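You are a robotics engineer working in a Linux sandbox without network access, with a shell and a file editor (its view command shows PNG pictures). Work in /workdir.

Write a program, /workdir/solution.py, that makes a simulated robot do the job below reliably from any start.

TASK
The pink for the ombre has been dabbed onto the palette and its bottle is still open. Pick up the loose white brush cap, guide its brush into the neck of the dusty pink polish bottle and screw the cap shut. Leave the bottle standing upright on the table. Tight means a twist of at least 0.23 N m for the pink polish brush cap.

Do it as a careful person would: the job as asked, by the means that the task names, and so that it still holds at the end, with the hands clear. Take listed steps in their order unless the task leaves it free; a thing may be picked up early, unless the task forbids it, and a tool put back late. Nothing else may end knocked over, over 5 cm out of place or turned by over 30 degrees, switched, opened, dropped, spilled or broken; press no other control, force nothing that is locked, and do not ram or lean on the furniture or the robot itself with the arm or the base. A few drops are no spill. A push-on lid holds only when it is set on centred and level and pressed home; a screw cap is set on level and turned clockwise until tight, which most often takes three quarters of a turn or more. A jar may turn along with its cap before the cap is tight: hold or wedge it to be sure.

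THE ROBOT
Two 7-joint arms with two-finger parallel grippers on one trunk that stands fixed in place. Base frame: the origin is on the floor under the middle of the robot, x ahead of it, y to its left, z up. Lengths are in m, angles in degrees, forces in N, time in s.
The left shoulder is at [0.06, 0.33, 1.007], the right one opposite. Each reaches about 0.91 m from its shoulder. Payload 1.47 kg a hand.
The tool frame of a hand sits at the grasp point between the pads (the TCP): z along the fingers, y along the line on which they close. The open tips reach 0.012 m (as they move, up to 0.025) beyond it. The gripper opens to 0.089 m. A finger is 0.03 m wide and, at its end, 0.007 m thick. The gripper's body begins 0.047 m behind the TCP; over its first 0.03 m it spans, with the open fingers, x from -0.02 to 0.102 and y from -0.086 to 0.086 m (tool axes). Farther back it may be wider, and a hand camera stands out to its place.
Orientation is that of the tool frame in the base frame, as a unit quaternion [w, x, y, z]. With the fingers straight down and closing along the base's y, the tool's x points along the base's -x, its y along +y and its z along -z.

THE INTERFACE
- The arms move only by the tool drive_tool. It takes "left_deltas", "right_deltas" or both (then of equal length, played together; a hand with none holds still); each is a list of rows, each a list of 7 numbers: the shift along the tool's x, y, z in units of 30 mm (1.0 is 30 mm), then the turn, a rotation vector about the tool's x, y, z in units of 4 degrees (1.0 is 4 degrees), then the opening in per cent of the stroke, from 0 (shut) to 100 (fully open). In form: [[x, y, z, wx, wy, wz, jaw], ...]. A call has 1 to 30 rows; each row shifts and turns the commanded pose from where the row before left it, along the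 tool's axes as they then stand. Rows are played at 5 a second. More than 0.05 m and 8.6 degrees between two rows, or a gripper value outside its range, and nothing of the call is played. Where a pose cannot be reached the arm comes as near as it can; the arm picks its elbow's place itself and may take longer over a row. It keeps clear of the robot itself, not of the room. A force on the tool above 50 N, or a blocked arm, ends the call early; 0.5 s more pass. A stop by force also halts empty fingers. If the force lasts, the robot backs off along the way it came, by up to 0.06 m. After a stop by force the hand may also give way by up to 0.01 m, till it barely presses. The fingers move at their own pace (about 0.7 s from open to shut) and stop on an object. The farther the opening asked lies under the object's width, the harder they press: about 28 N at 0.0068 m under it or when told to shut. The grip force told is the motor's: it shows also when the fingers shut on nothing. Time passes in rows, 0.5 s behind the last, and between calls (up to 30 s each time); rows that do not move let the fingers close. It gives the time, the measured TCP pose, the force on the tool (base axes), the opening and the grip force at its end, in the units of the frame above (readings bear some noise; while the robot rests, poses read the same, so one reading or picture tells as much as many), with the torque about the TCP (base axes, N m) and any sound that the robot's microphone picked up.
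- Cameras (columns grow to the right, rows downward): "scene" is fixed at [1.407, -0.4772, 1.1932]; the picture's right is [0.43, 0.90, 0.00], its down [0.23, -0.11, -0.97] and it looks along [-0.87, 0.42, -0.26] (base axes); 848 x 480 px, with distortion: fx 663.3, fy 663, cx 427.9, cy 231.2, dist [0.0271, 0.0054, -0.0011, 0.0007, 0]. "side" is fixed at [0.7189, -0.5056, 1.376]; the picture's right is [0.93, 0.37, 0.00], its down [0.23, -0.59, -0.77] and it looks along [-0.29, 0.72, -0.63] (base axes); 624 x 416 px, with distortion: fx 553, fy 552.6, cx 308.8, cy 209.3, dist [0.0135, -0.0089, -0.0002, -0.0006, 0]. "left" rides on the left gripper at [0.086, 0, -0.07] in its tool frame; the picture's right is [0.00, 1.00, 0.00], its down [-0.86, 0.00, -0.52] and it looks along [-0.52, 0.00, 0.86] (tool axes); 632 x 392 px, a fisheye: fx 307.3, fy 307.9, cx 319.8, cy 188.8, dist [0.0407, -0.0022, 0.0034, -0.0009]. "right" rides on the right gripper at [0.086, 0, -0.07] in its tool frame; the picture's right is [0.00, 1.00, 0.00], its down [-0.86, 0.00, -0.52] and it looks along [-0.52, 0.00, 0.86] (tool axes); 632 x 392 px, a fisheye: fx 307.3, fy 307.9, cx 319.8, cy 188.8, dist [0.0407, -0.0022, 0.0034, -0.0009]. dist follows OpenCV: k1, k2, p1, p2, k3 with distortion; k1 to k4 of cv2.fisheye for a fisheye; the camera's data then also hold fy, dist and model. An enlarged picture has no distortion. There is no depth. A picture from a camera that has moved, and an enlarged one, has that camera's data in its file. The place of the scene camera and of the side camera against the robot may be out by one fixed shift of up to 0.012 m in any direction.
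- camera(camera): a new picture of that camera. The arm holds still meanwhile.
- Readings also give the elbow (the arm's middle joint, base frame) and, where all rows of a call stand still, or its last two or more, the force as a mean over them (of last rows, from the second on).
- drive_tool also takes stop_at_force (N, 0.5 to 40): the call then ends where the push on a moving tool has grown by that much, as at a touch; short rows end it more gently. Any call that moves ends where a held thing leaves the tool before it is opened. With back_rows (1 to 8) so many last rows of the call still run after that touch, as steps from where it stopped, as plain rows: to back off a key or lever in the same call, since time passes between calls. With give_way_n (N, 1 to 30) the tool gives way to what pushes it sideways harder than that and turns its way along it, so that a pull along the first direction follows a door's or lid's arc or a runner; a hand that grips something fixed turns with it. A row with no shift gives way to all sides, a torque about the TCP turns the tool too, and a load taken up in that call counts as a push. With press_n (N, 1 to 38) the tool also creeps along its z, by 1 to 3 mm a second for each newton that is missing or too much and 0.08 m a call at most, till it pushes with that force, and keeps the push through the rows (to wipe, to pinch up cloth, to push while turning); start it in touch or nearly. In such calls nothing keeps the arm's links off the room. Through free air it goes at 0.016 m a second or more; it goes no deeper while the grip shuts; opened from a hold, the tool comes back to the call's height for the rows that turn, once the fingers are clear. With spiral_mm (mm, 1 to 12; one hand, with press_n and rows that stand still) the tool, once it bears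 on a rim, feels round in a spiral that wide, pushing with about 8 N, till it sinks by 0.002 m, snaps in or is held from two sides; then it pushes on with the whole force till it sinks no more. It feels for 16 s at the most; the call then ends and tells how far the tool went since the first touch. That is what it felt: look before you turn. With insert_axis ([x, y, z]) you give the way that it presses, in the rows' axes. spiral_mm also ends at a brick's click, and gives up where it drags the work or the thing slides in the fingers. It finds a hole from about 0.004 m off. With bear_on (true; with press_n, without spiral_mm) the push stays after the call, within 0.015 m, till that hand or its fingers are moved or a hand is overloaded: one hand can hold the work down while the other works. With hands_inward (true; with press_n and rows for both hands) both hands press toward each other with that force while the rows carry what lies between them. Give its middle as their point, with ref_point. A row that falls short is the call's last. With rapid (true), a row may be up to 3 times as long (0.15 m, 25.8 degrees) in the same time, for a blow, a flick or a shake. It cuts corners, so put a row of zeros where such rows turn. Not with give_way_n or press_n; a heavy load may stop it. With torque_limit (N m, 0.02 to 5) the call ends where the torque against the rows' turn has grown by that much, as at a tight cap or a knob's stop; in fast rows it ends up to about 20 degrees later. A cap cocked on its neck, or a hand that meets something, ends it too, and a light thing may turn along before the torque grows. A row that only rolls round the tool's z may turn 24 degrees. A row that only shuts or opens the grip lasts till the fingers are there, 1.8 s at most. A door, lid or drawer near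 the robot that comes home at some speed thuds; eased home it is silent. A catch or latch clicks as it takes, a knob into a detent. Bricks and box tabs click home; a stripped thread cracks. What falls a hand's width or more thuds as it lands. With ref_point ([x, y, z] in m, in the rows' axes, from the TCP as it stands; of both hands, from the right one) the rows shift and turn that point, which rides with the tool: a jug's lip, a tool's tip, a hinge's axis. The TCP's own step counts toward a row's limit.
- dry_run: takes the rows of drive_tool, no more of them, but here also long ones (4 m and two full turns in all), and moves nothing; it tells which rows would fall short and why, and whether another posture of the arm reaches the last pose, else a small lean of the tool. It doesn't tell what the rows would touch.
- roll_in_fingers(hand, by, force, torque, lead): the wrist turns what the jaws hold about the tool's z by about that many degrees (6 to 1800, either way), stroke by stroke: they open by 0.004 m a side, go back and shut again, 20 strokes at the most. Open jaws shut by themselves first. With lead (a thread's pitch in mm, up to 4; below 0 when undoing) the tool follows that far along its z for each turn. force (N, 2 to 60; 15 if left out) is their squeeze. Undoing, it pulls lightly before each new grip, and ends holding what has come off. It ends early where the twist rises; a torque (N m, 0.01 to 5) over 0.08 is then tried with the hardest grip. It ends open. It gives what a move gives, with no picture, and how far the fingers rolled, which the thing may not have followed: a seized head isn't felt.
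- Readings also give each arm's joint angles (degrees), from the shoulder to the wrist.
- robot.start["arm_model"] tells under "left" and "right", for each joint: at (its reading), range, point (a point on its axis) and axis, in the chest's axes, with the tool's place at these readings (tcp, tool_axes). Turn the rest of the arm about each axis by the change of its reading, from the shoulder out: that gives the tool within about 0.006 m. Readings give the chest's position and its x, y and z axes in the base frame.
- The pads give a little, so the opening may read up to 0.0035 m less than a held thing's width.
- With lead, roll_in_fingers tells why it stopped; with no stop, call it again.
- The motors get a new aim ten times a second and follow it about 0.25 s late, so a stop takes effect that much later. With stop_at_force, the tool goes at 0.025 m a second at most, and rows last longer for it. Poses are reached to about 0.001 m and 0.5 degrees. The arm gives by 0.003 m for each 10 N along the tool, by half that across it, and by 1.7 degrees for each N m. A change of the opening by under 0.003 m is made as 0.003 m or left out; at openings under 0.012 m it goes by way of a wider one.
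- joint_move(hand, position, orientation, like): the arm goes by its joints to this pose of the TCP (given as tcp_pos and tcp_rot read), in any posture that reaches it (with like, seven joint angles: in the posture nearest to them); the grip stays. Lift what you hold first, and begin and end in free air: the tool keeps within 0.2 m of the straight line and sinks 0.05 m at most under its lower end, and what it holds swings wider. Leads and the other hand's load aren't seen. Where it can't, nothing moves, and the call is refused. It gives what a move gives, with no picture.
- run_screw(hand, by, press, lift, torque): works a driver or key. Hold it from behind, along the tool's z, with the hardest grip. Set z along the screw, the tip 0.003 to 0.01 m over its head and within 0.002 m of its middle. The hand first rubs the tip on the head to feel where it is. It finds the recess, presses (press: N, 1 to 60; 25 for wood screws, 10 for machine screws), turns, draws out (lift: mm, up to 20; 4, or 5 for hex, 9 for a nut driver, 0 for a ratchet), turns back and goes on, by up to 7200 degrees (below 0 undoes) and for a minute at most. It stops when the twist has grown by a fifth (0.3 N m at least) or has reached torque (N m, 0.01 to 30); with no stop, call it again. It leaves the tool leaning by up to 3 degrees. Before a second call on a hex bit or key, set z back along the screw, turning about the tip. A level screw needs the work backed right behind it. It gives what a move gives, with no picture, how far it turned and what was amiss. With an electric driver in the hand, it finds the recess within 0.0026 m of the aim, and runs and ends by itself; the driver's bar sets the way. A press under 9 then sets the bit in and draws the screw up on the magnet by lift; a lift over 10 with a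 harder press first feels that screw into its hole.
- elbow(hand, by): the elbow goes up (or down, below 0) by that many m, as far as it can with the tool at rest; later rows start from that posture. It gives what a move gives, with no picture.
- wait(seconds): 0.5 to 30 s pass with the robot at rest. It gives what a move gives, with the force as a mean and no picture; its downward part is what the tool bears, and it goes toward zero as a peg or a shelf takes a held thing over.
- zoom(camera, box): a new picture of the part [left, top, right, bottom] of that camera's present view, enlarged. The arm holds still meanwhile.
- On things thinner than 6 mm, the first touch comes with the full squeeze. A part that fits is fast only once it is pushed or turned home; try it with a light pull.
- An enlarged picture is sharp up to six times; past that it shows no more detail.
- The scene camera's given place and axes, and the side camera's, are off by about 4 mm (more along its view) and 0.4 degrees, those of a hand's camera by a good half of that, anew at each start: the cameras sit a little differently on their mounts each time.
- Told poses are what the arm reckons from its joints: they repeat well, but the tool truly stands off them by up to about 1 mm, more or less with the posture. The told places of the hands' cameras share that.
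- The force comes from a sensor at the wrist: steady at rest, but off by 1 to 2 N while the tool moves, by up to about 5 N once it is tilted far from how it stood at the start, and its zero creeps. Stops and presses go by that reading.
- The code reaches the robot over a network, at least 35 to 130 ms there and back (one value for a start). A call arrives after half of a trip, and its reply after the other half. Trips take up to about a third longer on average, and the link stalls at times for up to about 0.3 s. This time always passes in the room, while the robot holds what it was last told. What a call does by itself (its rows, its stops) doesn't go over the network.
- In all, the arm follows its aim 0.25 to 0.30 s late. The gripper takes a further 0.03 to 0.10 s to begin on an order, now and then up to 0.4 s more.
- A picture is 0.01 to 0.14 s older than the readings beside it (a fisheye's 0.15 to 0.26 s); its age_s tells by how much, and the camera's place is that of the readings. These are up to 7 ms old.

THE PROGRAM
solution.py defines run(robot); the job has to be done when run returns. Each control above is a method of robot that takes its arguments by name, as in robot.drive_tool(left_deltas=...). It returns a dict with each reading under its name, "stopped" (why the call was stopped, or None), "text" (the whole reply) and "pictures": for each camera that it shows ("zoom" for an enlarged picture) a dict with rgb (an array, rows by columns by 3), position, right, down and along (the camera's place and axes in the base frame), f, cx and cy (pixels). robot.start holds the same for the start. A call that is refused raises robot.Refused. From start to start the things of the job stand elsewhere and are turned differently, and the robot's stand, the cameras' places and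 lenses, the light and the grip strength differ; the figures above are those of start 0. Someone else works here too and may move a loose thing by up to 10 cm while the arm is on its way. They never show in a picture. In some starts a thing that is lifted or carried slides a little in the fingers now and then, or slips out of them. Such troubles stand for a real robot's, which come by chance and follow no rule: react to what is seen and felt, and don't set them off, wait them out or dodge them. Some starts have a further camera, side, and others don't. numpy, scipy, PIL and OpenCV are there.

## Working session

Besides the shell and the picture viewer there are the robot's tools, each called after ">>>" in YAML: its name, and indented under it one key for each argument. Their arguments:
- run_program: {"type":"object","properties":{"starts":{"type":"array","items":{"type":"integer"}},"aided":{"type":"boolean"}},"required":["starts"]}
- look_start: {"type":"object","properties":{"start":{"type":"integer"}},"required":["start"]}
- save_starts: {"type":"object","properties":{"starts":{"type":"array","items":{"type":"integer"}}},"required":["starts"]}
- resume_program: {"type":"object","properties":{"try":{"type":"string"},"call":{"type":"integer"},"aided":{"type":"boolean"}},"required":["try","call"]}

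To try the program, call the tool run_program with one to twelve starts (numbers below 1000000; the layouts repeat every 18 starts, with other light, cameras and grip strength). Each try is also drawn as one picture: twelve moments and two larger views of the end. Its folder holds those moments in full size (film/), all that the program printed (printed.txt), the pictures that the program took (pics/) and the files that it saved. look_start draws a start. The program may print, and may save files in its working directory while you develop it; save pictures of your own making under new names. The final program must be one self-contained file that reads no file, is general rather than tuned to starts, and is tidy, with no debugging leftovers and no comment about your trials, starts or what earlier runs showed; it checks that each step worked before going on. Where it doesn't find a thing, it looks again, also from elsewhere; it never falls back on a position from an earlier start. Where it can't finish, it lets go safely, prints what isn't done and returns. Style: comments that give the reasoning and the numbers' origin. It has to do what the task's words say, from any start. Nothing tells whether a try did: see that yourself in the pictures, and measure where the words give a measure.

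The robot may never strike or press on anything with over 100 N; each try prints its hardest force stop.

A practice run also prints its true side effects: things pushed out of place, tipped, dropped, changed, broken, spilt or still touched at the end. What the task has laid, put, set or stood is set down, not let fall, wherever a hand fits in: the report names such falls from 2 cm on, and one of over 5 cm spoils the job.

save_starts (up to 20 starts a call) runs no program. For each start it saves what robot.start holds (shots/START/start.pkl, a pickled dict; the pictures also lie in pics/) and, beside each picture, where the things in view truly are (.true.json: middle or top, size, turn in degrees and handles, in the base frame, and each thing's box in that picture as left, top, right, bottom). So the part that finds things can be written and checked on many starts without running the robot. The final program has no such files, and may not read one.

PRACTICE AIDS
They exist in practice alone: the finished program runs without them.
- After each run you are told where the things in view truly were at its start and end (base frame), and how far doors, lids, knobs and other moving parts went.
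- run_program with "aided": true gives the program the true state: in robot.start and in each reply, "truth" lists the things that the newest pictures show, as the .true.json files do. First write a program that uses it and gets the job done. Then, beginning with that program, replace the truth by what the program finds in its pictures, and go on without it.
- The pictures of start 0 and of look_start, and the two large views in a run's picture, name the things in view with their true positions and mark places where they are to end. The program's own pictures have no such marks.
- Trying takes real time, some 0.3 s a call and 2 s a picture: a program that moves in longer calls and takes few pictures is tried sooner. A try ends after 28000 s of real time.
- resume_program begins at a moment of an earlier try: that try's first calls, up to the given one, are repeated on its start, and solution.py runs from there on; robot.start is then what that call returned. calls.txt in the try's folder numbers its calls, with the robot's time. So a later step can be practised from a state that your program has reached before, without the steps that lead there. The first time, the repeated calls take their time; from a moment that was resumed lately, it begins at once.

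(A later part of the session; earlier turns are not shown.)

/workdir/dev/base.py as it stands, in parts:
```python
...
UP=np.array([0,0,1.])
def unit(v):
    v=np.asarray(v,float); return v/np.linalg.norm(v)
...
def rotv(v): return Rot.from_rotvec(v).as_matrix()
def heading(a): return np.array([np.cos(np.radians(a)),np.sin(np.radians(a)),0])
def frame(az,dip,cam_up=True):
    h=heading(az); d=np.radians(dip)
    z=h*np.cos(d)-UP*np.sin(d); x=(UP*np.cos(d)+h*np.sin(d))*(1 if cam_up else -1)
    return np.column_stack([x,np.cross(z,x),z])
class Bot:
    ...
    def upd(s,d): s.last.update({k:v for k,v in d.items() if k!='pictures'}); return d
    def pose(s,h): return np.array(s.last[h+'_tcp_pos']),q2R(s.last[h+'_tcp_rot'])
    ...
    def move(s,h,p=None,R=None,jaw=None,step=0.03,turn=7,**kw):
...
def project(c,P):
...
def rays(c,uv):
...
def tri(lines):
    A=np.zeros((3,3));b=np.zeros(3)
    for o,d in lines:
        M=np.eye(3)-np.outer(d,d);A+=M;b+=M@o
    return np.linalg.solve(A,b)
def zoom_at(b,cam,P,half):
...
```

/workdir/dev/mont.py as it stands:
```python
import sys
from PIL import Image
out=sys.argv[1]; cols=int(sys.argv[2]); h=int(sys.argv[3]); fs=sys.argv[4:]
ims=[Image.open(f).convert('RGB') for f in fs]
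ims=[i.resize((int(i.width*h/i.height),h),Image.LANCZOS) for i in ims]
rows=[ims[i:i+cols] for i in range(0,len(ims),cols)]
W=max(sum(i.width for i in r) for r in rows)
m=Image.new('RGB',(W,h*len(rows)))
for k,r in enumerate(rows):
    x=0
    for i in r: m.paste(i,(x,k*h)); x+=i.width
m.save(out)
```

View /tmp/a.png

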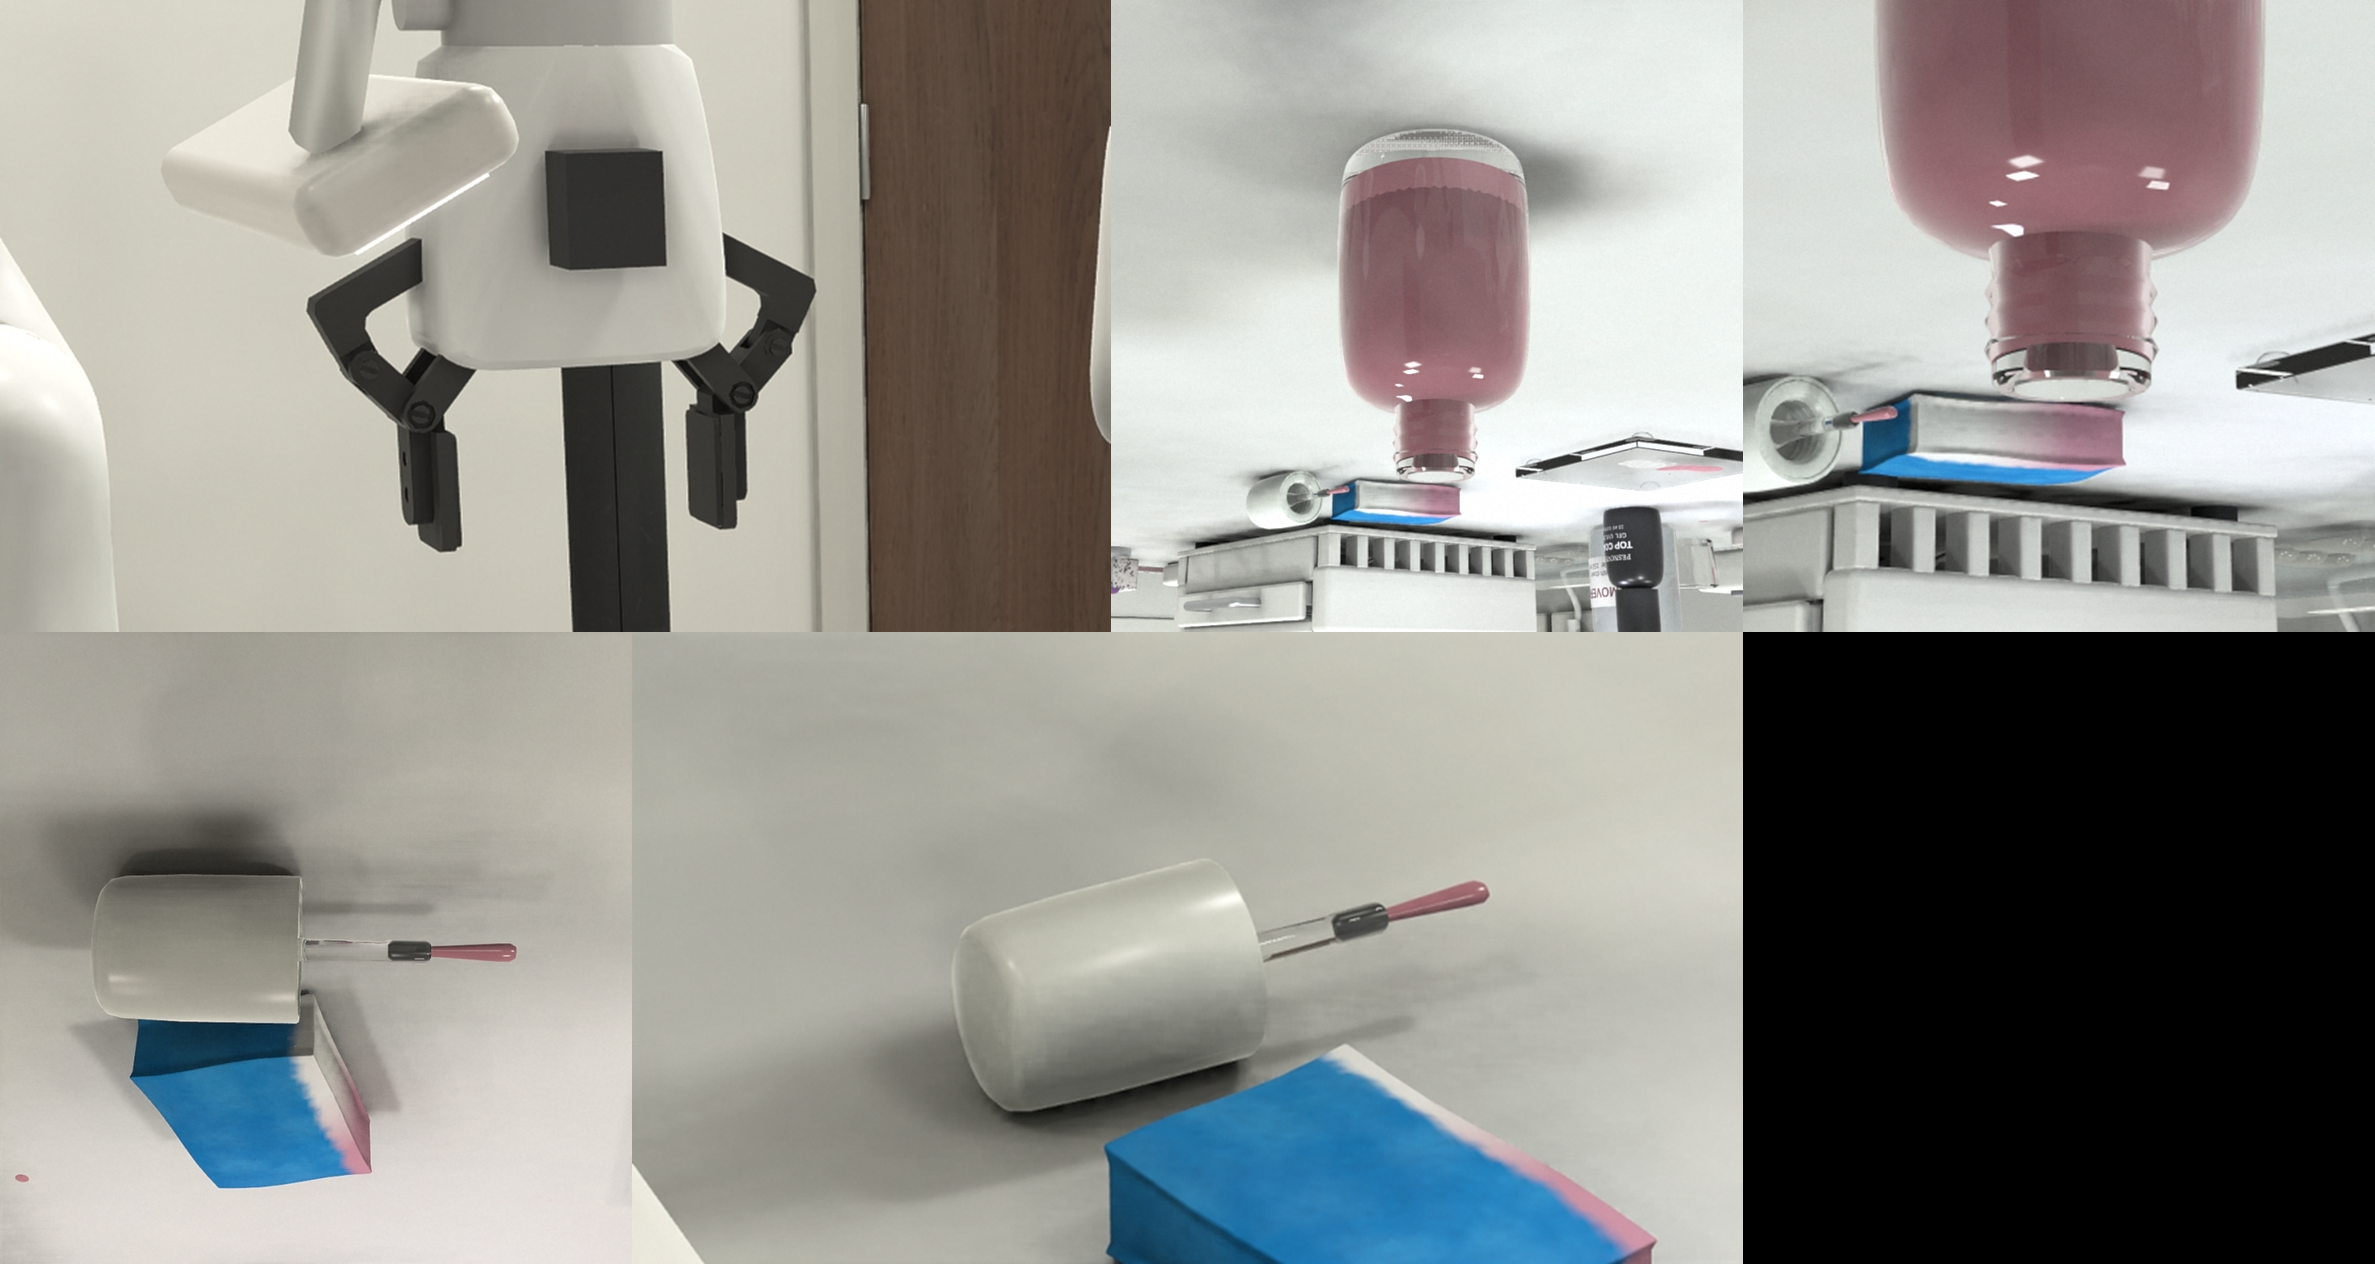

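```bash
cd /workdir; cat > dev/kin.py <<'E'
import sys; sys.path.insert(0,'/workdir/dev')
from base import *
import pickle
class Kin:
    def __init__(s,m,chest=np.array([0,0,1.007])):
        s.q0=np.radians(m['at']); s.lim=np.radians(m['range']); s.P=np.array(m['point'])+chest; s.A=np.array([unit(a) for a in m['axis']])
        s.p=np.array(m['tcp'])+chest; s.R=Rot.from_matrix(np.array(m['tool_axes']).T).as_matrix()
    def fk(s,q):
        R=np.eye(3);t=np.zeros(3);Ps=[];As=[]
        for i in range(7):
            Ps.append(R@s.P[i]+t);As.append(R@s.A[i])
            Ri=rotv(s.A[i]*(q[i]-s.q0[i])); t=R@(s.P[i]-Ri@s.P[i])+t; R=R@Ri
        return R@s.p+t,R@s.R,np.array(Ps),np.array(As)
    def ik(s,p,R,q,it=60,lim=True):
        q=q.copy()
        for _ in range(it):
            p0,R0,Ps,As=s.fk(q)
            e=np.r_[p-p0,0.25*Rot.from_matrix(R@R0.T).as_rotvec()]
            if np.linalg.norm(e)<2e-4: break
            J=np.vstack([np.cross(As,p0-Ps).T,0.25*As.T])
            dq=J.T@np.linalg.solve(J@J.T+1e-4*np.eye(6),e)
            dq*=min(1,0.2/np.abs(dq).max()); q=q+dq
            if lim: q=np.clip(q,s.lim[:,0],s.lim[:,1])
        return q,np.linalg.norm(e)
    def path(s,q,p,R,n=20,lim=True):
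        p0,R0,_,_=s.fk(q); rv=Rot.from_matrix(R0.T@R).as_rotvec(); w=0
        for i in range(1,n+1):
            q,e=s.ik(p0+(p-p0)*i/n,R0@rotv(rv*i/n),q,lim=lim); w=max(w,e)
        return q,w
def load(s=0):
    d=pickle.load(open(f'/workdir/shots/{s}/start.pkl','rb')); return {h:Kin(d['arm_model'][h]) for h in('left','right')}
if __name__=='__main__':
    np.set_printoptions(suppress=True,linewidth=200)
    K=load(0); r=K['right']; l=K['left']
    for cap in [(0.71,-0.165),(0.76,-0.165),(0.66,-0.215),(0.71,-0.115)]:
        q,e=r.path(r.q0,np.array([*cap,0.775]),frame(90,45,True),lim=False); print('pick',cap,np.degrees(q).round(),round(e,4),r.fk(q)[2][3].round(2))
    q,e=r.path(q,np.array([0.58,-0.1,0.9]),frame(90,45,True),lim=False)
    for sgn in (1,-1):
        q1,e=r.path(q,np.array([0.58,-0.05,0.9]),frame(90,45,True)@rotv([0,0,sgn*np.pi/2]),lim=False)
        q1,e=r.path(q1,np.array([0.58,0,0.85]),frame(90,45,False),lim=False); print('roll',sgn,np.degrees(q1).round(),e)
        for az in (130,110,90,70,50,30,10):
            q1,e=r.path(q1,np.array([0.58,0,0.825]),frame(az,45,False),lim=False); print('   az',az,np.degrees(q1).round(),round(e,4),r.fk(q1)[2][3].round(2))
    for sgn in (1,-1):
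      q=l.q0
      q,e=l.path(q,np.array([0.5,0.15,0.9]),frame(-90,60,True)@rotv([0,0,sgn*1.]),lim=False)
      for az in (-110,-90,-70,-50,-30):
        q,e=l.path(q,np.array([0.58,0,0.785]),frame(az,25,True),lim=False); print('left az',az,np.degrees(q).round(),round(e,4),l.fk(q)[2][3].round(2))
E
python3 dev/kin.py
```

```text
pick (0.71, -0.165) [  26.   63.  -42.   73.   85.   82. -126.] 0.0001 [ 0.33 -0.24  1.1 ]
pick (0.76, -0.165) [  16.   74.  -39.   49.   85.   84. -116.] 0.0002 [ 0.35 -0.28  1.05]
pick (0.66, -0.215) [  28.   56.  -45.   88.   83.   84. -135.] 0.0002 [ 0.31 -0.24  1.14]
pick (0.71, -0.115) [  30.   64.  -41.   72.   87.   79. -123.] 0.0002 [ 0.32 -0.22  1.1 ]
roll 1 [ 62.  42. -52. 104.  88.  70.  59.] 5.293181340052345e-05
   az 130 [ 42.  60. -44.  68.  73.  99.  43.] 0.0 [ 0.29 -0.17  1.12]
   az 110 [ 51.  51. -47.  89.  81.  85.  49.] 0.0001 [ 0.25 -0.16  1.16]
   az 90 [ 61.  44. -50. 104.  90.  69.  56.] 0.0001 [ 0.21 -0.15  1.19]
   az 70 [ 70.  39. -51. 114. 102.  52.  64.] 0.0001 [ 0.17 -0.15  1.21]
   az 50 [ 78.  38. -51. 117. 115.  34.  73.] 0.0001 [ 0.14 -0.14  1.22]
   az 30 [ 84.  41. -49. 114. 124.  15.  85.] 0.0 [ 0.12 -0.12  1.2 ]
   az 10 [ 77.  43. -36. 105. 122.  -9. 103.] 0.0002 [ 0.14 -0.11  1.19]
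roll -1 [  52.   35.  -37.  105.   81.   62. -300.] 5.276275787874859e-05
   az 130 [  36.   56.  -32.   69.   64.   93. -315.] 0.0 [ 0.29 -0.19  1.13]
   az 110 [  43.   46.  -34.   89.   73.   78. -309.] 0.0001 [ 0.26 -0.19  1.18]
   az 90 [  51.   38.  -36.  104.   83.   61. -303.] 0.0001 [ 0.22 -0.18  1.21]
   az 70 [  58.   33.  -36.  114.   96.   43. -297.] 0.0001 [ 0.19 -0.18  1.23]
   az 50 [  65.   31.  -35.  116.  113.   25. -293.] 0.0001 [ 0.17 -0.17  1.23]
   az 30 [  72.   35.  -36.  111.  130.    8. -288.] 0.0001 [ 0.15 -0.14  1.22]
   az 10 [  75.   43.  -36.  100.  141.  -10. -279.] 0.0001 [ 0.15 -0.11  1.19]
left az -110 [  21.   54.  -12.   84.   76.   82. -138.] 0.0 [0.31 0.24 1.14]
left az -90 [  24.   43.  -11.  104.   93.   66. -142.] 0.0001 [0.28 0.24 1.18]
left az -70 [  28.   36.   -8.  116.  116.   53. -149.] 0.0001 [0.25 0.24 1.21]
left az -50 [  33.   33.   -6.  121.  147.   43. -161.] 0.0001 [0.23 0.22 1.22]
left az -30 [  43.   32.   -9.  121.  184.   38. -176.] 0.0001 [0.21 0.2  1.23]
left az -110 [  16.   53.   -5.   84.   71.   79. -137.] 0.0 [0.32 0.26 1.14]
left az -90 [  18.   43.   -3.  104.   89.   62. -142.] 0.0001 [0.29 0.26 1.19]
left az -70 [  20.   36.    1.  115.  115.   49. -151.] 0.0001 [0.26 0.26 1.21]
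left az -50 [  26.   33.    2.  120.  147.   40. -165.] 0.0001 [0.24 0.24 1.22]
left az -30 [  35.   32.   -2.  121.  184.   38. -181.] 0.0001 [0.22 0.22 1.23]
```

```bash
cd /workdir; cat > dev/k2.py <<'E'
from kin import *
import json,glob
np.set_printoptions(suppress=True,linewidth=200)
K=load(0); l=K['left']
B=[(0.809,0.013),(0.78,0.192),(0.697,0.242),(0.687,0.221),(0.674,0.062),(0.479,-0.019),(0.535,-0.07),(0.612,-0.051)]
for b in B:
  sh=np.degrees(np.arctan2(b[1]-0.33,b[0]-0.06))
  print(b,'bearing',round(sh))
  for az in (-30,-45,-60,-80):
    out=[]
    for seed in ([24,43,-11,104,93,66,-142],[24,43,-11,104,-60,-50,20]):
      q,e=l.path(np.radians(seed),np.array([*b,0.785]),frame(az,28,True))
      out.append(f'{np.degrees(q).round().astype(int)} {e*1000:.0f}')
    print('   ',az,*out)
E
cd dev; python3 k2.py
```

```text
(0.809, 0.013) bearing -23
    -30 [  33   67  -13   59  137   11 -129] 0 [ 20  71  -6  69 -32 -26  29] 0
    -45 [  28   65  -12   64  116   28 -119] 0 [ 12  84  -5  36 -89 -31  77] 15
    -60 [  24   69  -14   59  101   44 -113] 0 [ 12  86 -10  32 -90 -44  75] 61
    -80 [  10   85    5   28   64   60 -102] 8 [ 12  90 -17  24 -92 -59  74] 119
(0.78, 0.192) bearing -11
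    -30 [  21   50  -16   91  134   33 -138] 0 [  6  63 -11  87 -48 -43  34] 0
    -45 [  16   52  -16   88  115   46 -130] 0 [ -1  75 -13  58 -78 -50  59] 0
    -60 [  11   57  -18   79  100   59 -126] 0 [ -3  87 -16  31 -90 -61  72] 33
    -80 [   4   71  -18   53   85   78 -120] 0 [ -1  86 -21  34 -90 -74  63] 93
(0.697, 0.242) bearing -8
    -30 [  18   37  -17  114  137   42 -148] 0 [  6  54 -16 110 -44 -57  24] 0
    -45 [  14   40  -18  110  117   52 -142] 0 [  0  61 -17  93 -67 -61  35] 0
    -60 [  10   45  -20  102  100   64 -138] 0 [ -5  73 -18  65 -85 -69  50] 0
    -80 [   5   55  -21   83   84   80 -135] 0 [-10  94 -25  18 -90 -84  69] 35
(0.687, 0.221) bearing -10
    -30 [  20   36  -16  115  140   41 -150] 0 [  9  53 -16 114 -40 -57  22] 0
    -45 [  16   39  -17  112  119   51 -143] 0 [  2  59 -16  98 -64 -60  32] 0
    -60 [  12   43  -19  104  102   62 -139] 0 [ -2  69 -17  73 -83 -68  45] 0
    -80 [   7   53  -20   87   85   78 -136] 0 [ -8  95 -25  17 -90 -83  69] 25
(0.674, 0.062) bearing -24
    -30 [  35   40  -13  106  163   29 -160] 0 [ 29  53 -12 114 -16 -50  15] 0
    -45 [  29   40  -11  107  136   37 -148] 0 [ 18  56 -10 104 -45 -51  23] 0
    -60 [  24   43  -12  103  114   48 -140] 0 [ 11  63 -10  85 -72 -55  38] 0
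    -80 [  20   50  -14   91   93   64 -134] 0 [  6  92 -21  23 -91 -72  72] 8
(0.479, -0.019) bearing -40
    -30 [ 120   68  -66  132  175   32 -106] 30 [ 52  44  -5 140  17 -65   5] 0
    -45 [  42   23   -4  135  170   40 -174] 0 [ 42  44  -7 140 -10 -67   4] 0
    -60 [  37   24   -4  134  144   44 -164] 0 [ 32  46  -8 135 -36 -65   6] 0
    -80 [  32   28   -6  128  112   53 -153] 0 [ 23  51  -9 118 -70 -64  16] 0
(0.535, -0.07) bearing -40
    -30 [ 103   63  -60  115  175   25 -117] 10 [ 55  48  -8 125  17 -53   5] 0
    -45 [  46   33   -6  118  169   33 -170] 0 [ 43  48  -7 125 -11 -56   8] 0
    -60 [  39   33   -4  118  141   38 -158] 0 [ 32  50  -7 119 -38 -56  13] 0
    -80 [  34   37   -6  113  110   49 -146] 0 [ 23  58  -6  97 -74 -57  29] 0
(0.612, -0.051) bearing -35
    -30 [  75   50  -41  105  175   25 -142] 3 [ 47  52 -11 115   6 -48   9] 0
    -45 [  41   39   -8  106  156   30 -159] 0 [ 34  53  -9 112 -23 -50  14] 0
    -60 [  35   40   -6  106  129   38 -147] 0 [ 23  57  -6 101 -53 -50  24] 0
    -80 [  30   45   -9   99  102   53 -137] 0 [ 18  71  -9  67 -87 -59  50] 0
```

```bash
cd /workdir
cat > dev/e2.py <<'E'
TIP=0.0245
def run(robot):
    b=Bot(robot)
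    T={t['name']:t for t in robot.start['truth']}
    cap=np.array(T['pink polish brush cap']['centre']); bot=np.array(T['pink polish bottle']['centre'])
    Z=0.76
    RL=frame(-75,25,True)
    cross=np.array([bot[0],bot[1],Z+0.023])
    pl=cross-RL[:,2]*(TIP-0.011)
    b.move('left',pl-0.06*heading(-75)+[0,0,0.10],RL,jaw=70)
    zoom_at(b,'left',bot,50)
    b.move('left',pl-0.05*heading(-75)+[0,0,0.004],RL)
    zoom_at(b,'left',bot,70)
    b.move('left',pl,RL,step=0.01)
    b.move('left',jaw=0)
    zoom_at(b,'left',bot+[0,0,0.02],50)
    zoom_at(b,'scene',bot+[0,0,0.04],100)
    # cap
    a=heading(90); top=cap-a*0.0335
    RR=frame(90,40,True)
    corner=top+a*0.015; corner[2]=Z+0.002
    pr=corner-RR[:,2]*TIP+RR[:,0]*0.015
    b.move('right',pr+[0,0,0.10],RR,jaw=40)
    zoom_at(b,'right',cap,60)
    b.move('right',pr+[0,0,0.03],RR)
    zoom_at(b,'right',cap,80)
    b.move('right',pr,RR,step=0.005,stop_at_force=4)
    b.move('right',jaw=0)
    zoom_at(b,'right',cap,100)
    p0,R0=b.pose('right')
    top_t=R0.T@(top-p0); a_t=R0.T@a
    print('cap top in tool',top_t,a_t)
    b.move('right',pr+[0,0,0.10],RR,step=0.015)
    via=np.array([bot[0],bot[1]-0.14,0.93])
    b.move('right',via,frame(90,45,True)@rotv([0,0,np.pi/2]))
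    RI=frame(90,50,False)
    b.move('right',via,RI)
    RI=frame(70,50,False)
    goal=np.array([bot[0],bot[1],Z+0.055+0.067+0.004])
    b.move('right',goal-RI@top_t-0.04*heading(70),RI)
    b.move('right',goal-RI@top_t,RI,step=0.01)
    mouth=np.array([bot[0],bot[1],Z+0.055])
    zoom_at(b,'right',mouth+[0,0,0.025],110)
    zoom_at(b,'left',mouth+[0,0,0.02],90)
    zoom_at(b,'scene',mouth+[0,0,0.02],80)
    zoom_at(b,'side',mouth+[0,0,0.02],80)
E
sed -i "s/z=d\['pictures'\]\['zoom'\]; print.*/z=d['pictures']['zoom']/" dev/base.py
cat dev/base.py dev/e2.py > solution.py
```

```text
(no output)
```

>>> run_program:
  starts: [17]
  aided: true

```text
start 17: the program ran to its end; ended at 31 s after 35 calls; force stops 0; side effects: pink polish is still touched; pink polish/cap is still touched; picture: runs/004_start17/film.png
truly, at the start (base frame, m): pink polish bottle middle [0.555, 0.033, 0.787], turned 107.0 degrees; pink polish brush cap middle [0.71, -0.215, 0.772], turned 90.0 degrees; red nail tip middle [0.775, 0.194, 0.79], turned -170.0 degrees; ombre sponge middle [0.77, -0.225, 0.768]
truly, at the end (base frame, m): pink polish bottle middle [0.554, 0.032, 0.788], turned 107.0 degrees; pink polish brush cap middle [0.556, 0.033, 0.853], turned 70.0 degrees; red nail tip middle [0.775, 0.194, 0.79], turned -170.0 degrees; tip stand middle [0.78, 0.195, 0.775], turned -170.0 degrees; acrylic palette middle [0.8, -0.096, 0.764], turned -82.0 degrees; bare nail tip middle [0.845, 0.2, 0.79], turned 175.0 degrees; tip stand middle [0.85, 0.2, 0.775], turned 175.0 degrees; ombre sponge middle [0.77, -0.225, 0.768]; dotting tool middle [0.723, 0.34, 0.764], turned 179.0 degrees; liner brush middle [0.74, 0.345, 0.764], turned -178.0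 degrees; bare nail tip middle [0.962, 0.035, 0.801], turned -179.0 degrees; bare nail tip middle [0.962, 0.069, 0.801], turned 178.0 degrees; bare nail tip middle [0.962, 0.001, 0.801], turned -177.0 degrees; tip stand middle [0.968, 0.035, 0.785], turned -179.0 degrees; stand rail middle [0.968, 0.035, 0.765], turned -90.0 degrees; tip stand middle [0.968, 0.069, 0.785], turned 178.0 degrees
truly, parts that move: filter drawer slides from 0 (shut) to 132 (open) mm: -0 at the start, -0 to -0 on the way, -0 at the end; pump dish slides from 0 (shut) to 6 (open) mm: -0 at the start, -0 to -0 on the way, -0 at the end
 -0.06 -0.12] F [-0.3, 0.0, 0.0] M [0.01, -0.01, 0.03] w 0.0621 0.0 q [35.4, 15.3, -30.1, 131.1, 95.6, 63.9, -139.8] t 4.2
left at [0.5391 0.0927 0.7924] err mm [ 0.2 -0.4 -0.3] deg [ 0.   -0.02  0.24] F [-0.4, -0.3, -0.1] M [0.02, -0.02, 0.05] w 0.0621 0.0 q [33.9, 31.9, -27.3, 127.4, 106.8, 69.5, -150.8] t 5.7
left at [0.5514 0.0444 0.7886] err mm [-0.4 -0.4 -0.1] deg [ 0.15  0.08 -0.39] F [-0.1, 0.0, 0.1] M [0.01, 0.01, 0.01] w 0.0621 0.1 q [36.5, 34.5, -23.9, 122.5, 110.7, 65.6, -148.6] t 7.5
left at [0.5515 0.0443 0.789 ] err mm [ 0.1 -0.1  0.4] deg [0. 0. 0.] F [-0.3, -0.1, 0.1] M [0.01, -0.01, 0.01] w 0.0336 27.7 q [37.8, 34.8, -25.3, 122.6, 111.1, 66.2, -148.4] t 9.2
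right at [ 0.7098 -0.2428  0.89  ] err mm [-0.2 -0.2  0.8] deg [ 0.12 -0.11  0.04] F [0.6, 0.5, -0.4] M [0.01, 0.02, 0.06] w 0.036 0.0 q [15.7, 54.2, -41.8, 69.7, 79.1, 94.9, -123.3] t 13.2
right at [ 0.7096 -0.2428  0.8185] err mm [-0.4 -0.2 -0.7] deg [-0.13  0.15  0.07] F [0.8, 0.2, -0.6] M [0.03, 0.05, 0.09] w 0.036 0.0 q [15.4, 60.5, -40.4, 70.3, 81.8, 91.4, -128.0] t 14.7
right at [ 0.7104 -0.2426  0.789 ] err mm [ 0.4  0.  -0.2] deg [-0.13  0.15  0.07] F [0.9, 0.3, -0.8] M [0.06, 0.04, 0.09] w 0.036 0.1 q [14.5, 63.3, -38.7, 69.1, 82.4, 89.7, -129.4] t 16.8
right at [ 0.7104 -0.2426  0.7891] err mm [0.  0.  0.1] deg [-0.03  0.03 -0.07] F [1.0, 0.2, -0.6] M [0.05, 0.05, 0.1] w 0.0235 27.9 q [14.5, 63.3, -38.7, 69.2, 82.4, 89.7, -129.4] t 17.9
cap top in tool [-0.01687381 -0.00034543  0.0065219 ] [ 6.45015515e-01 -9.09404340e-05  7.64169469e-01]
right at [ 0.7092 -0.242   0.8881] err mm [-0.8  0.6 -1.1] deg [ 0.23 -0.29 -0.14] F [1.2, 0.2, -1.0] M [0.07, 0.07, 0.12] w 0.0235 28.4 q [16.0, 54.0, -41.8, 70.5, 79.2, 94.5, -123.8] t 20.1
right at [ 0.5552 -0.1078  0.9304] err mm [ 0.2 -0.8  0.4] deg [ 0.03  0.04 -0.11] F [0.9, 0.2, -0.8] M [0.05, 0.06, 0.08] w 0.0235 27.6 q [60.0, 22.1, -57.6, 114.5, 70.0, 71.8, -31.0] t 23.3
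right at [ 0.5558 -0.1068  0.9299] err mm [ 0.8  0.2 -0.1] deg [ 0.05 -0.    0.  ] F [1.0, 0.1, -0.4] M [0.01, 0.08, 0.09] w 0.0235 27.5 q [67.6, 25.5, -65.3, 113.2, 68.8, 72.6, 61.6] t 26.5
right at [ 0.5339 -0.0203  0.8791] err mm [-1.2  0.3 -1. ] deg [-0.49  0.09  0.25] F [1.2, 0.7, -0.8] M [-0.01, 0.08, 0.06] w 0.0235 28.2 q [86.3, 27.1, -64.3, 123.3, 86.8, 46.9, 74.0] t 28.1
right at [0.55   0.0169 0.8805] err mm [ 1.2 -0.1  0.4] deg [ 0.04 -0.2  -0.18] F [1.5, 0.6, -0.8] M [0.0, 0.13, 0.09] w 0.0235 27.7 q [83.6, 31.7, -60.2, 117.0, 88.8, 47.1, 77.7] t 29.7
```

```bash
cd /workdir; ls runs/004_start17/pics/*zoom*.png; tail -12 runs/004_start17/calls.txt; python3 dev/mont.py /tmp/a.png 4 480 runs/004_start17/pics/*zoom*.png
```

```text
runs/004_start17/pics/003_zoom.png
runs/004_start17/pics/007_zoom.png
runs/004_start17/pics/011_zoom.png
runs/004_start17/pics/013_zoom.png
runs/004_start17/pics/016_zoom.png
runs/004_start17/pics/020_zoom.png
runs/004_start17/pics/024_zoom.png
runs/004_start17/pics/033_zoom.png
runs/004_start17/pics/035_zoom.png
runs/004_start17/pics/037_zoom.png
runs/004_start17/pics/039_zoom.png
24 23.3 s drive_tool
25 26.5 s drive_tool
26 28.1 s drive_tool
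27 29.7 s drive_tool
28 29.8 s camera
29 29.9 s zoom
30 29.9 s camera
31 30.2 s zoom
32 30.3 s camera
33 30.4 s zoom
34 30.5 s camera
35 30.6 s zoom
```

View /tmp/a.png

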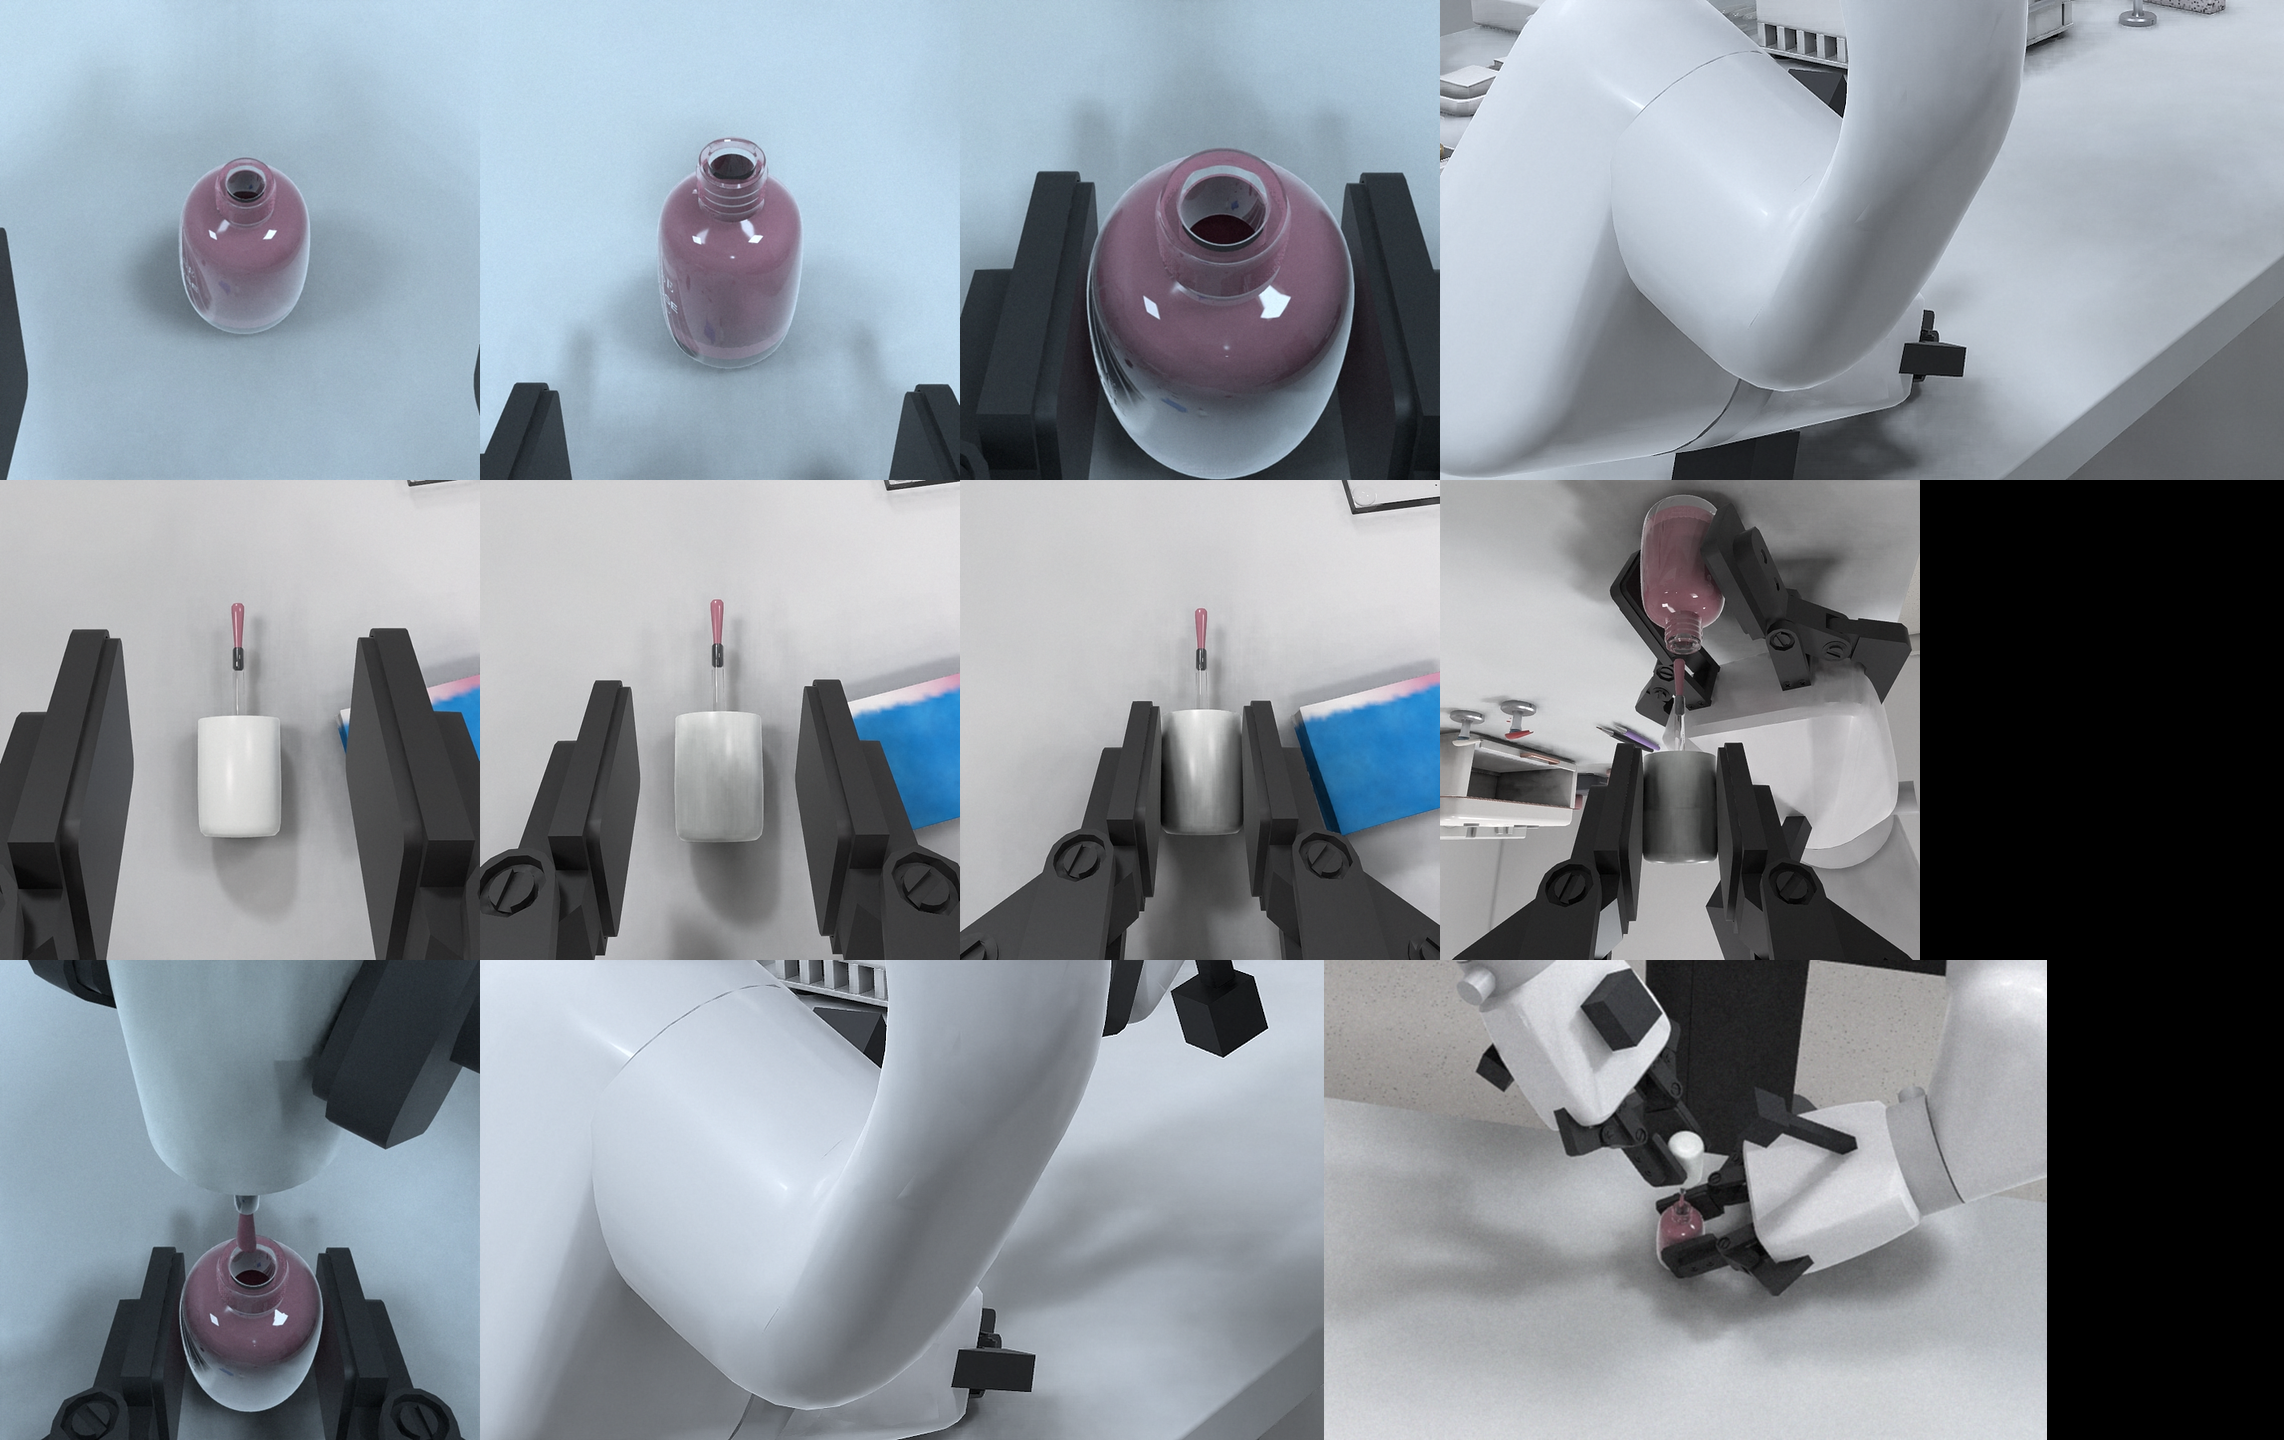

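```bash
cd /workdir; cat >> dev/base.py <<'E'
def loadcam(f):
    import json
    from PIL import Image
    c={k:(np.array(v) if isinstance(v,list) else v) for k,v in json.load(open(f.replace('.png','.json'))).items()}
    c['rgb']=np.array(Image.open(f).convert('RGB')); return c
E
python3 - <<'E'
import sys; sys.path.insert(0,'/workdir/dev')
from base import *
r=loadcam('runs/004_start17/pics/033_zoom.png'); l=loadcam('runs/004_start17/pics/035_zoom.png')
for n,a,b in (('tip',(313.4,238),(325.2,374)),('mouth',(322.6,217.3),(332.5,401.6))):
    P=tri([(r['position'],rays(r,a)[0]),(l['position'],rays(l,b)[0])]); print(n,P.round(4),project(r,P)-a,project(l,P)-b)
print(r['position'],l['position'],r['f'],l['f'])
E
cat > dev/e3.py <<'E'
def rd(b,tag):
    L=b.last; T={t['name']:t for t in L.get('truth',[])}
    c=T.get('pink polish brush cap',{}); o=T.get('pink polish bottle',{})
    print(tag,'p',L['right_tcp_pos'],'F',L['right_ft_force'],'M',L['right_moment'],'| L',L['left_ft_force'],L['left_moment'],'w',L['right_gripper_width'],'cap',c.get('centre'),c.get('yaw'),c.get('tilt'),'bot',o.get('yaw'),o.get('tilt'),L['stopped'],[ (k,v) for k,v in L.items() if 'sound' in k])
def turn(b,P,deg,dz=0,per=4,**kw):
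    p,R=b.pose('right'); n=int(np.ceil(abs(deg)/per))
    ax=R.T@UP
    row=[*map(float,ax*dz/n/0.03),*map(float,ax*deg/n/4),float(b.jaw['right'])]
    b.upd(b.r.drive_tool(right_deltas=[row]*n,ref_point=[float(v) for v in R.T@(np.array([P[0],P[1],p[2]])-p)],**kw))
def shift(b,d,n,**kw):
    p,R=b.pose('right')
    b.upd(b.r.drive_tool(right_deltas=[[*map(float,R.T@np.array(d)/n/0.03),0,0,0,float(b.jaw['right'])]]*n,**kw))
def jaw(b,j):
    b.jaw['right']=j; b.upd(b.r.drive_tool(right_deltas=[[0,0,0,0,0,0,j]]))
def look(b):
    b.upd(b.r.camera(camera='side'))
def run(robot):
    b=Bot(robot); b.jaw={'left':0,'right':0}
    P=np.array([0.5543,0.0322,0.815])
    shift(b,[-0.0016,-0.0008,0],2); rd(b,'al')
    zoom_at(b,'left',P,50)
    for i in range(3):
        shift(b,[0,0,-0.011],4,stop_at_force=3); look(b); rd(b,'dn')
    zoom_at(b,'right',P,70)
    for i in range(7):
        shift(b,[0,0,-0.002],2,stop_at_force=4); look(b); rd(b,'dn')
        if b.last['right_ft_force'][2]>3: break
    zoom_at(b,'right',P,70)
    turn(b,P,40); look(b); rd(b,'back')
    for s in range(7):
        for k in range(3):
            turn(b,P,-24,dz=-0.0002,torque_limit=0.3); st=b.last['stopped']; look(b); rd(b,f's{s}')
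            if st: print(st); break
        zoom_at(b,'right',P,70)
        if st: break
        jaw(b,36); turn(b,P,72,per=8); jaw(b,0); rd(b,'regrip')
E
cat dev/base.py dev/e3.py > solution.py
```

```text
tip [0.5548 0.0315 0.8196] [[ 2.13060266 -0.62810212]] [[-3.87271651 -2.48236914]]
mouth [0.553  0.0323 0.8134] [[ 0.17677457 -0.08907126]] [[-0.29117886 -0.27076074]]
[ 0.5112 -0.0869  0.8783] [0.5447 0.0717 0.8957] 510.7 659.5
```

>>> resume_program:
  try: "runs/004_start17"
  call: 27
  aided: true

```text
start 17: the program ran to its end; ended at 112 s after 99 calls; force stops 0; side effects: pink polish is still touched; pink polish/cap is still touched; picture: runs/005_start17/film.png
truly, at the start (base frame, m): pink polish bottle middle [0.555, 0.033, 0.787], turned 107.0 degrees; pink polish brush cap middle [0.71, -0.215, 0.772], turned 90.0 degrees; red nail tip middle [0.775, 0.194, 0.79], turned -170.0 degrees; ombre sponge middle [0.77, -0.225, 0.768]
truly, at the end (base frame, m): pink polish bottle middle [0.554, 0.034, 0.788], turned 124.0 degrees; pink polish brush cap middle [0.554, 0.034, 0.803], turned 9.0 degrees; red nail tip middle [0.775, 0.194, 0.79], turned -170.0 degrees; tip stand middle [0.78, 0.195, 0.775], turned -170.0 degrees; acrylic palette middle [0.8, -0.096, 0.764], turned -82.0 degrees; ombre sponge middle [0.77, -0.225, 0.768]; bare nail tip middle [0.845, 0.2, 0.79], turned 175.0 degrees; tip stand middle [0.85, 0.2, 0.775], turned 175.0 degrees; dotting tool middle [0.723, 0.34, 0.764], turned 179.0 degrees; liner brush middle [0.74, 0.345, 0.764], turned -178.0 degrees; bare nail tip middle [0.962, 0.035, 0.801], turned -179.0 degrees; bare nail tip middle [0.962, 0.001, 0.801], turned -177.0 degrees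; bare nail tip middle [0.962, 0.069, 0.801], turned 178.0 degrees; bare nail tip middle [0.962, -0.033, 0.801], turned 175.0 degrees; tip stand middle [0.968, 0.035, 0.785], turned -179.0 degrees; tip stand middle [0.968, 0.001, 0.785], turned -177.0 degrees
truly, parts that move: filter drawer slides from 0 (shut) to 132 (open) mm: -0 at the start, -0 to -0 on the way, -0 at the end; pump dish slides from 0 (shut) to 6 (open) mm: -0 at the start, -0 to -0 on the way, -0 at the end
3, -0.01] | L [-0.5, 0.1, 0.2] [-0.05, -0.03, 0.01] w 0.0241 cap [0.554, 0.033, 0.805] -124.0 1 bot 124.0 1 None []
s3 p [0.553, 0.0159, 0.8334] F [0.3, 0.0, -0.5] M [0.05, 0.15, 0.13] | L [0.8, 0.5, -0.3] [-0.05, -0.04, 0.01] w 0.0241 cap [0.554, 0.033, 0.805] -148.0 1 bot 124.0 1 None []
s3 p [0.5463, 0.018, 0.8333] F [0.6, 0.6, -0.9] M [-0.04, 0.21, 0.14] | L [1.4, 0.4, 0.1] [-0.07, 0.0, 0.0] w 0.0241 cap [0.554, 0.033, 0.804] -172.0 1 bot 124.0 1 None []
s3 p [0.5409, 0.0225, 0.8331] F [0.2, 0.6, -1.1] M [-0.1, 0.25, 0.04] | L [1.7, 1.0, 0.7] [-0.04, -0.02, 0.0] w 0.0241 cap [0.554, 0.034, 0.804] 164.0 1 bot 124.0 1 None []
regrip p [0.5601, 0.0174, 0.8336] F [-0.1, -0.5, -0.3] M [0.03, -0.02, 0.01] | L [-0.1, 0.0, 0.3] [-0.02, -0.01, 0.02] w 0.0241 cap [0.554, 0.033, 0.804] 164.0 1 bot 124.0 1 None []
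s4 p [0.5532, 0.0163, 0.8331] F [-0.1, 0.0, -0.6] M [0.0, 0.16, 0.11] | L [0.8, 0.5, 0.2] [0.0, -0.08, 0.04] w 0.0241 cap [0.554, 0.033, 0.804] 140.0 1 bot 124.0 1 None []
s4 p [0.5463, 0.0176, 0.8333] F [0.1, 0.7, -0.8] M [-0.12, 0.39, 0.16] | L [1.7, 0.1, 0.3] [0.03, -0.15, 0.03] w 0.0241 cap [0.554, 0.033, 0.804] 116.0 1 bot 124.0 1 None []
s4 p [0.541, 0.0222, 0.8335] F [0.3, 1.3, -0.9] M [-0.12, 0.33, 0.05] | L [1.7, 0.1, 1.2] [0.0, -0.07, 0.01] w 0.0241 cap [0.554, 0.033, 0.804] 92.0 1 bot 124.0 1 None []
regrip p [0.5595, 0.0175, 0.8334] F [0.7, -0.4, -0.1] M [0.01, -0.04, -0.01] | L [-0.9, -0.3, 0.2] [-0.05, -0.04, 0.0] w 0.0244 cap [0.553, 0.033, 0.804] 92.0 1 bot 124.0 1 None []
s5 p [0.5531, 0.0167, 0.8333] F [0.3, -0.1, -0.3] M [0.0, 0.15, 0.15] | L [0.4, 0.8, 0.4] [-0.04, -0.01, -0.01] w 0.0241 cap [0.554, 0.034, 0.804] 68.0 1 bot 124.0 1 None []
s5 p [0.5471, 0.0186, 0.8331] F [-0.8, 0.3, -0.7] M [-0.1, 0.29, 0.13] | L [1.9, 0.7, 0.0] [0.02, -0.07, 0.03] w 0.0241 cap [0.554, 0.034, 0.803] 44.0 1 bot 124.0 1 None []
s5 p [0.5415, 0.0225, 0.833] F [-0.6, 0.9, -1.3] M [-0.13, 0.3, 0.1] | L [2.3, 0.8, -0.2] [-0.01, -0.11, -0.05] w 0.0241 cap [0.554, 0.034, 0.803] 21.0 1 bot 124.0 1 None []
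regrip p [0.5597, 0.0183, 0.8327] F [0.0, -0.2, -0.4] M [0.01, -0.11, 0.02] | L [-0.2, 0.1, 0.6] [-0.04, 0.05, -0.02] w 0.0235 cap [0.554, 0.033, 0.803] 21.0 1 bot 124.0 1 None []
s6 p [0.557, 0.0183, 0.8328] F [0.0, 0.3, -0.4] M [-0.02, 0.01, -0.07] | L [0.3, -0.4, 0.8] [0.03, 0.05, 0.12] w 0.0235 cap [0.554, 0.034, 0.803] 9.0 1 bot 124.0 1 None []
stopped in row 4 (right hand): the torque grew by the amount asked; the commanded pose is now the measured one
```

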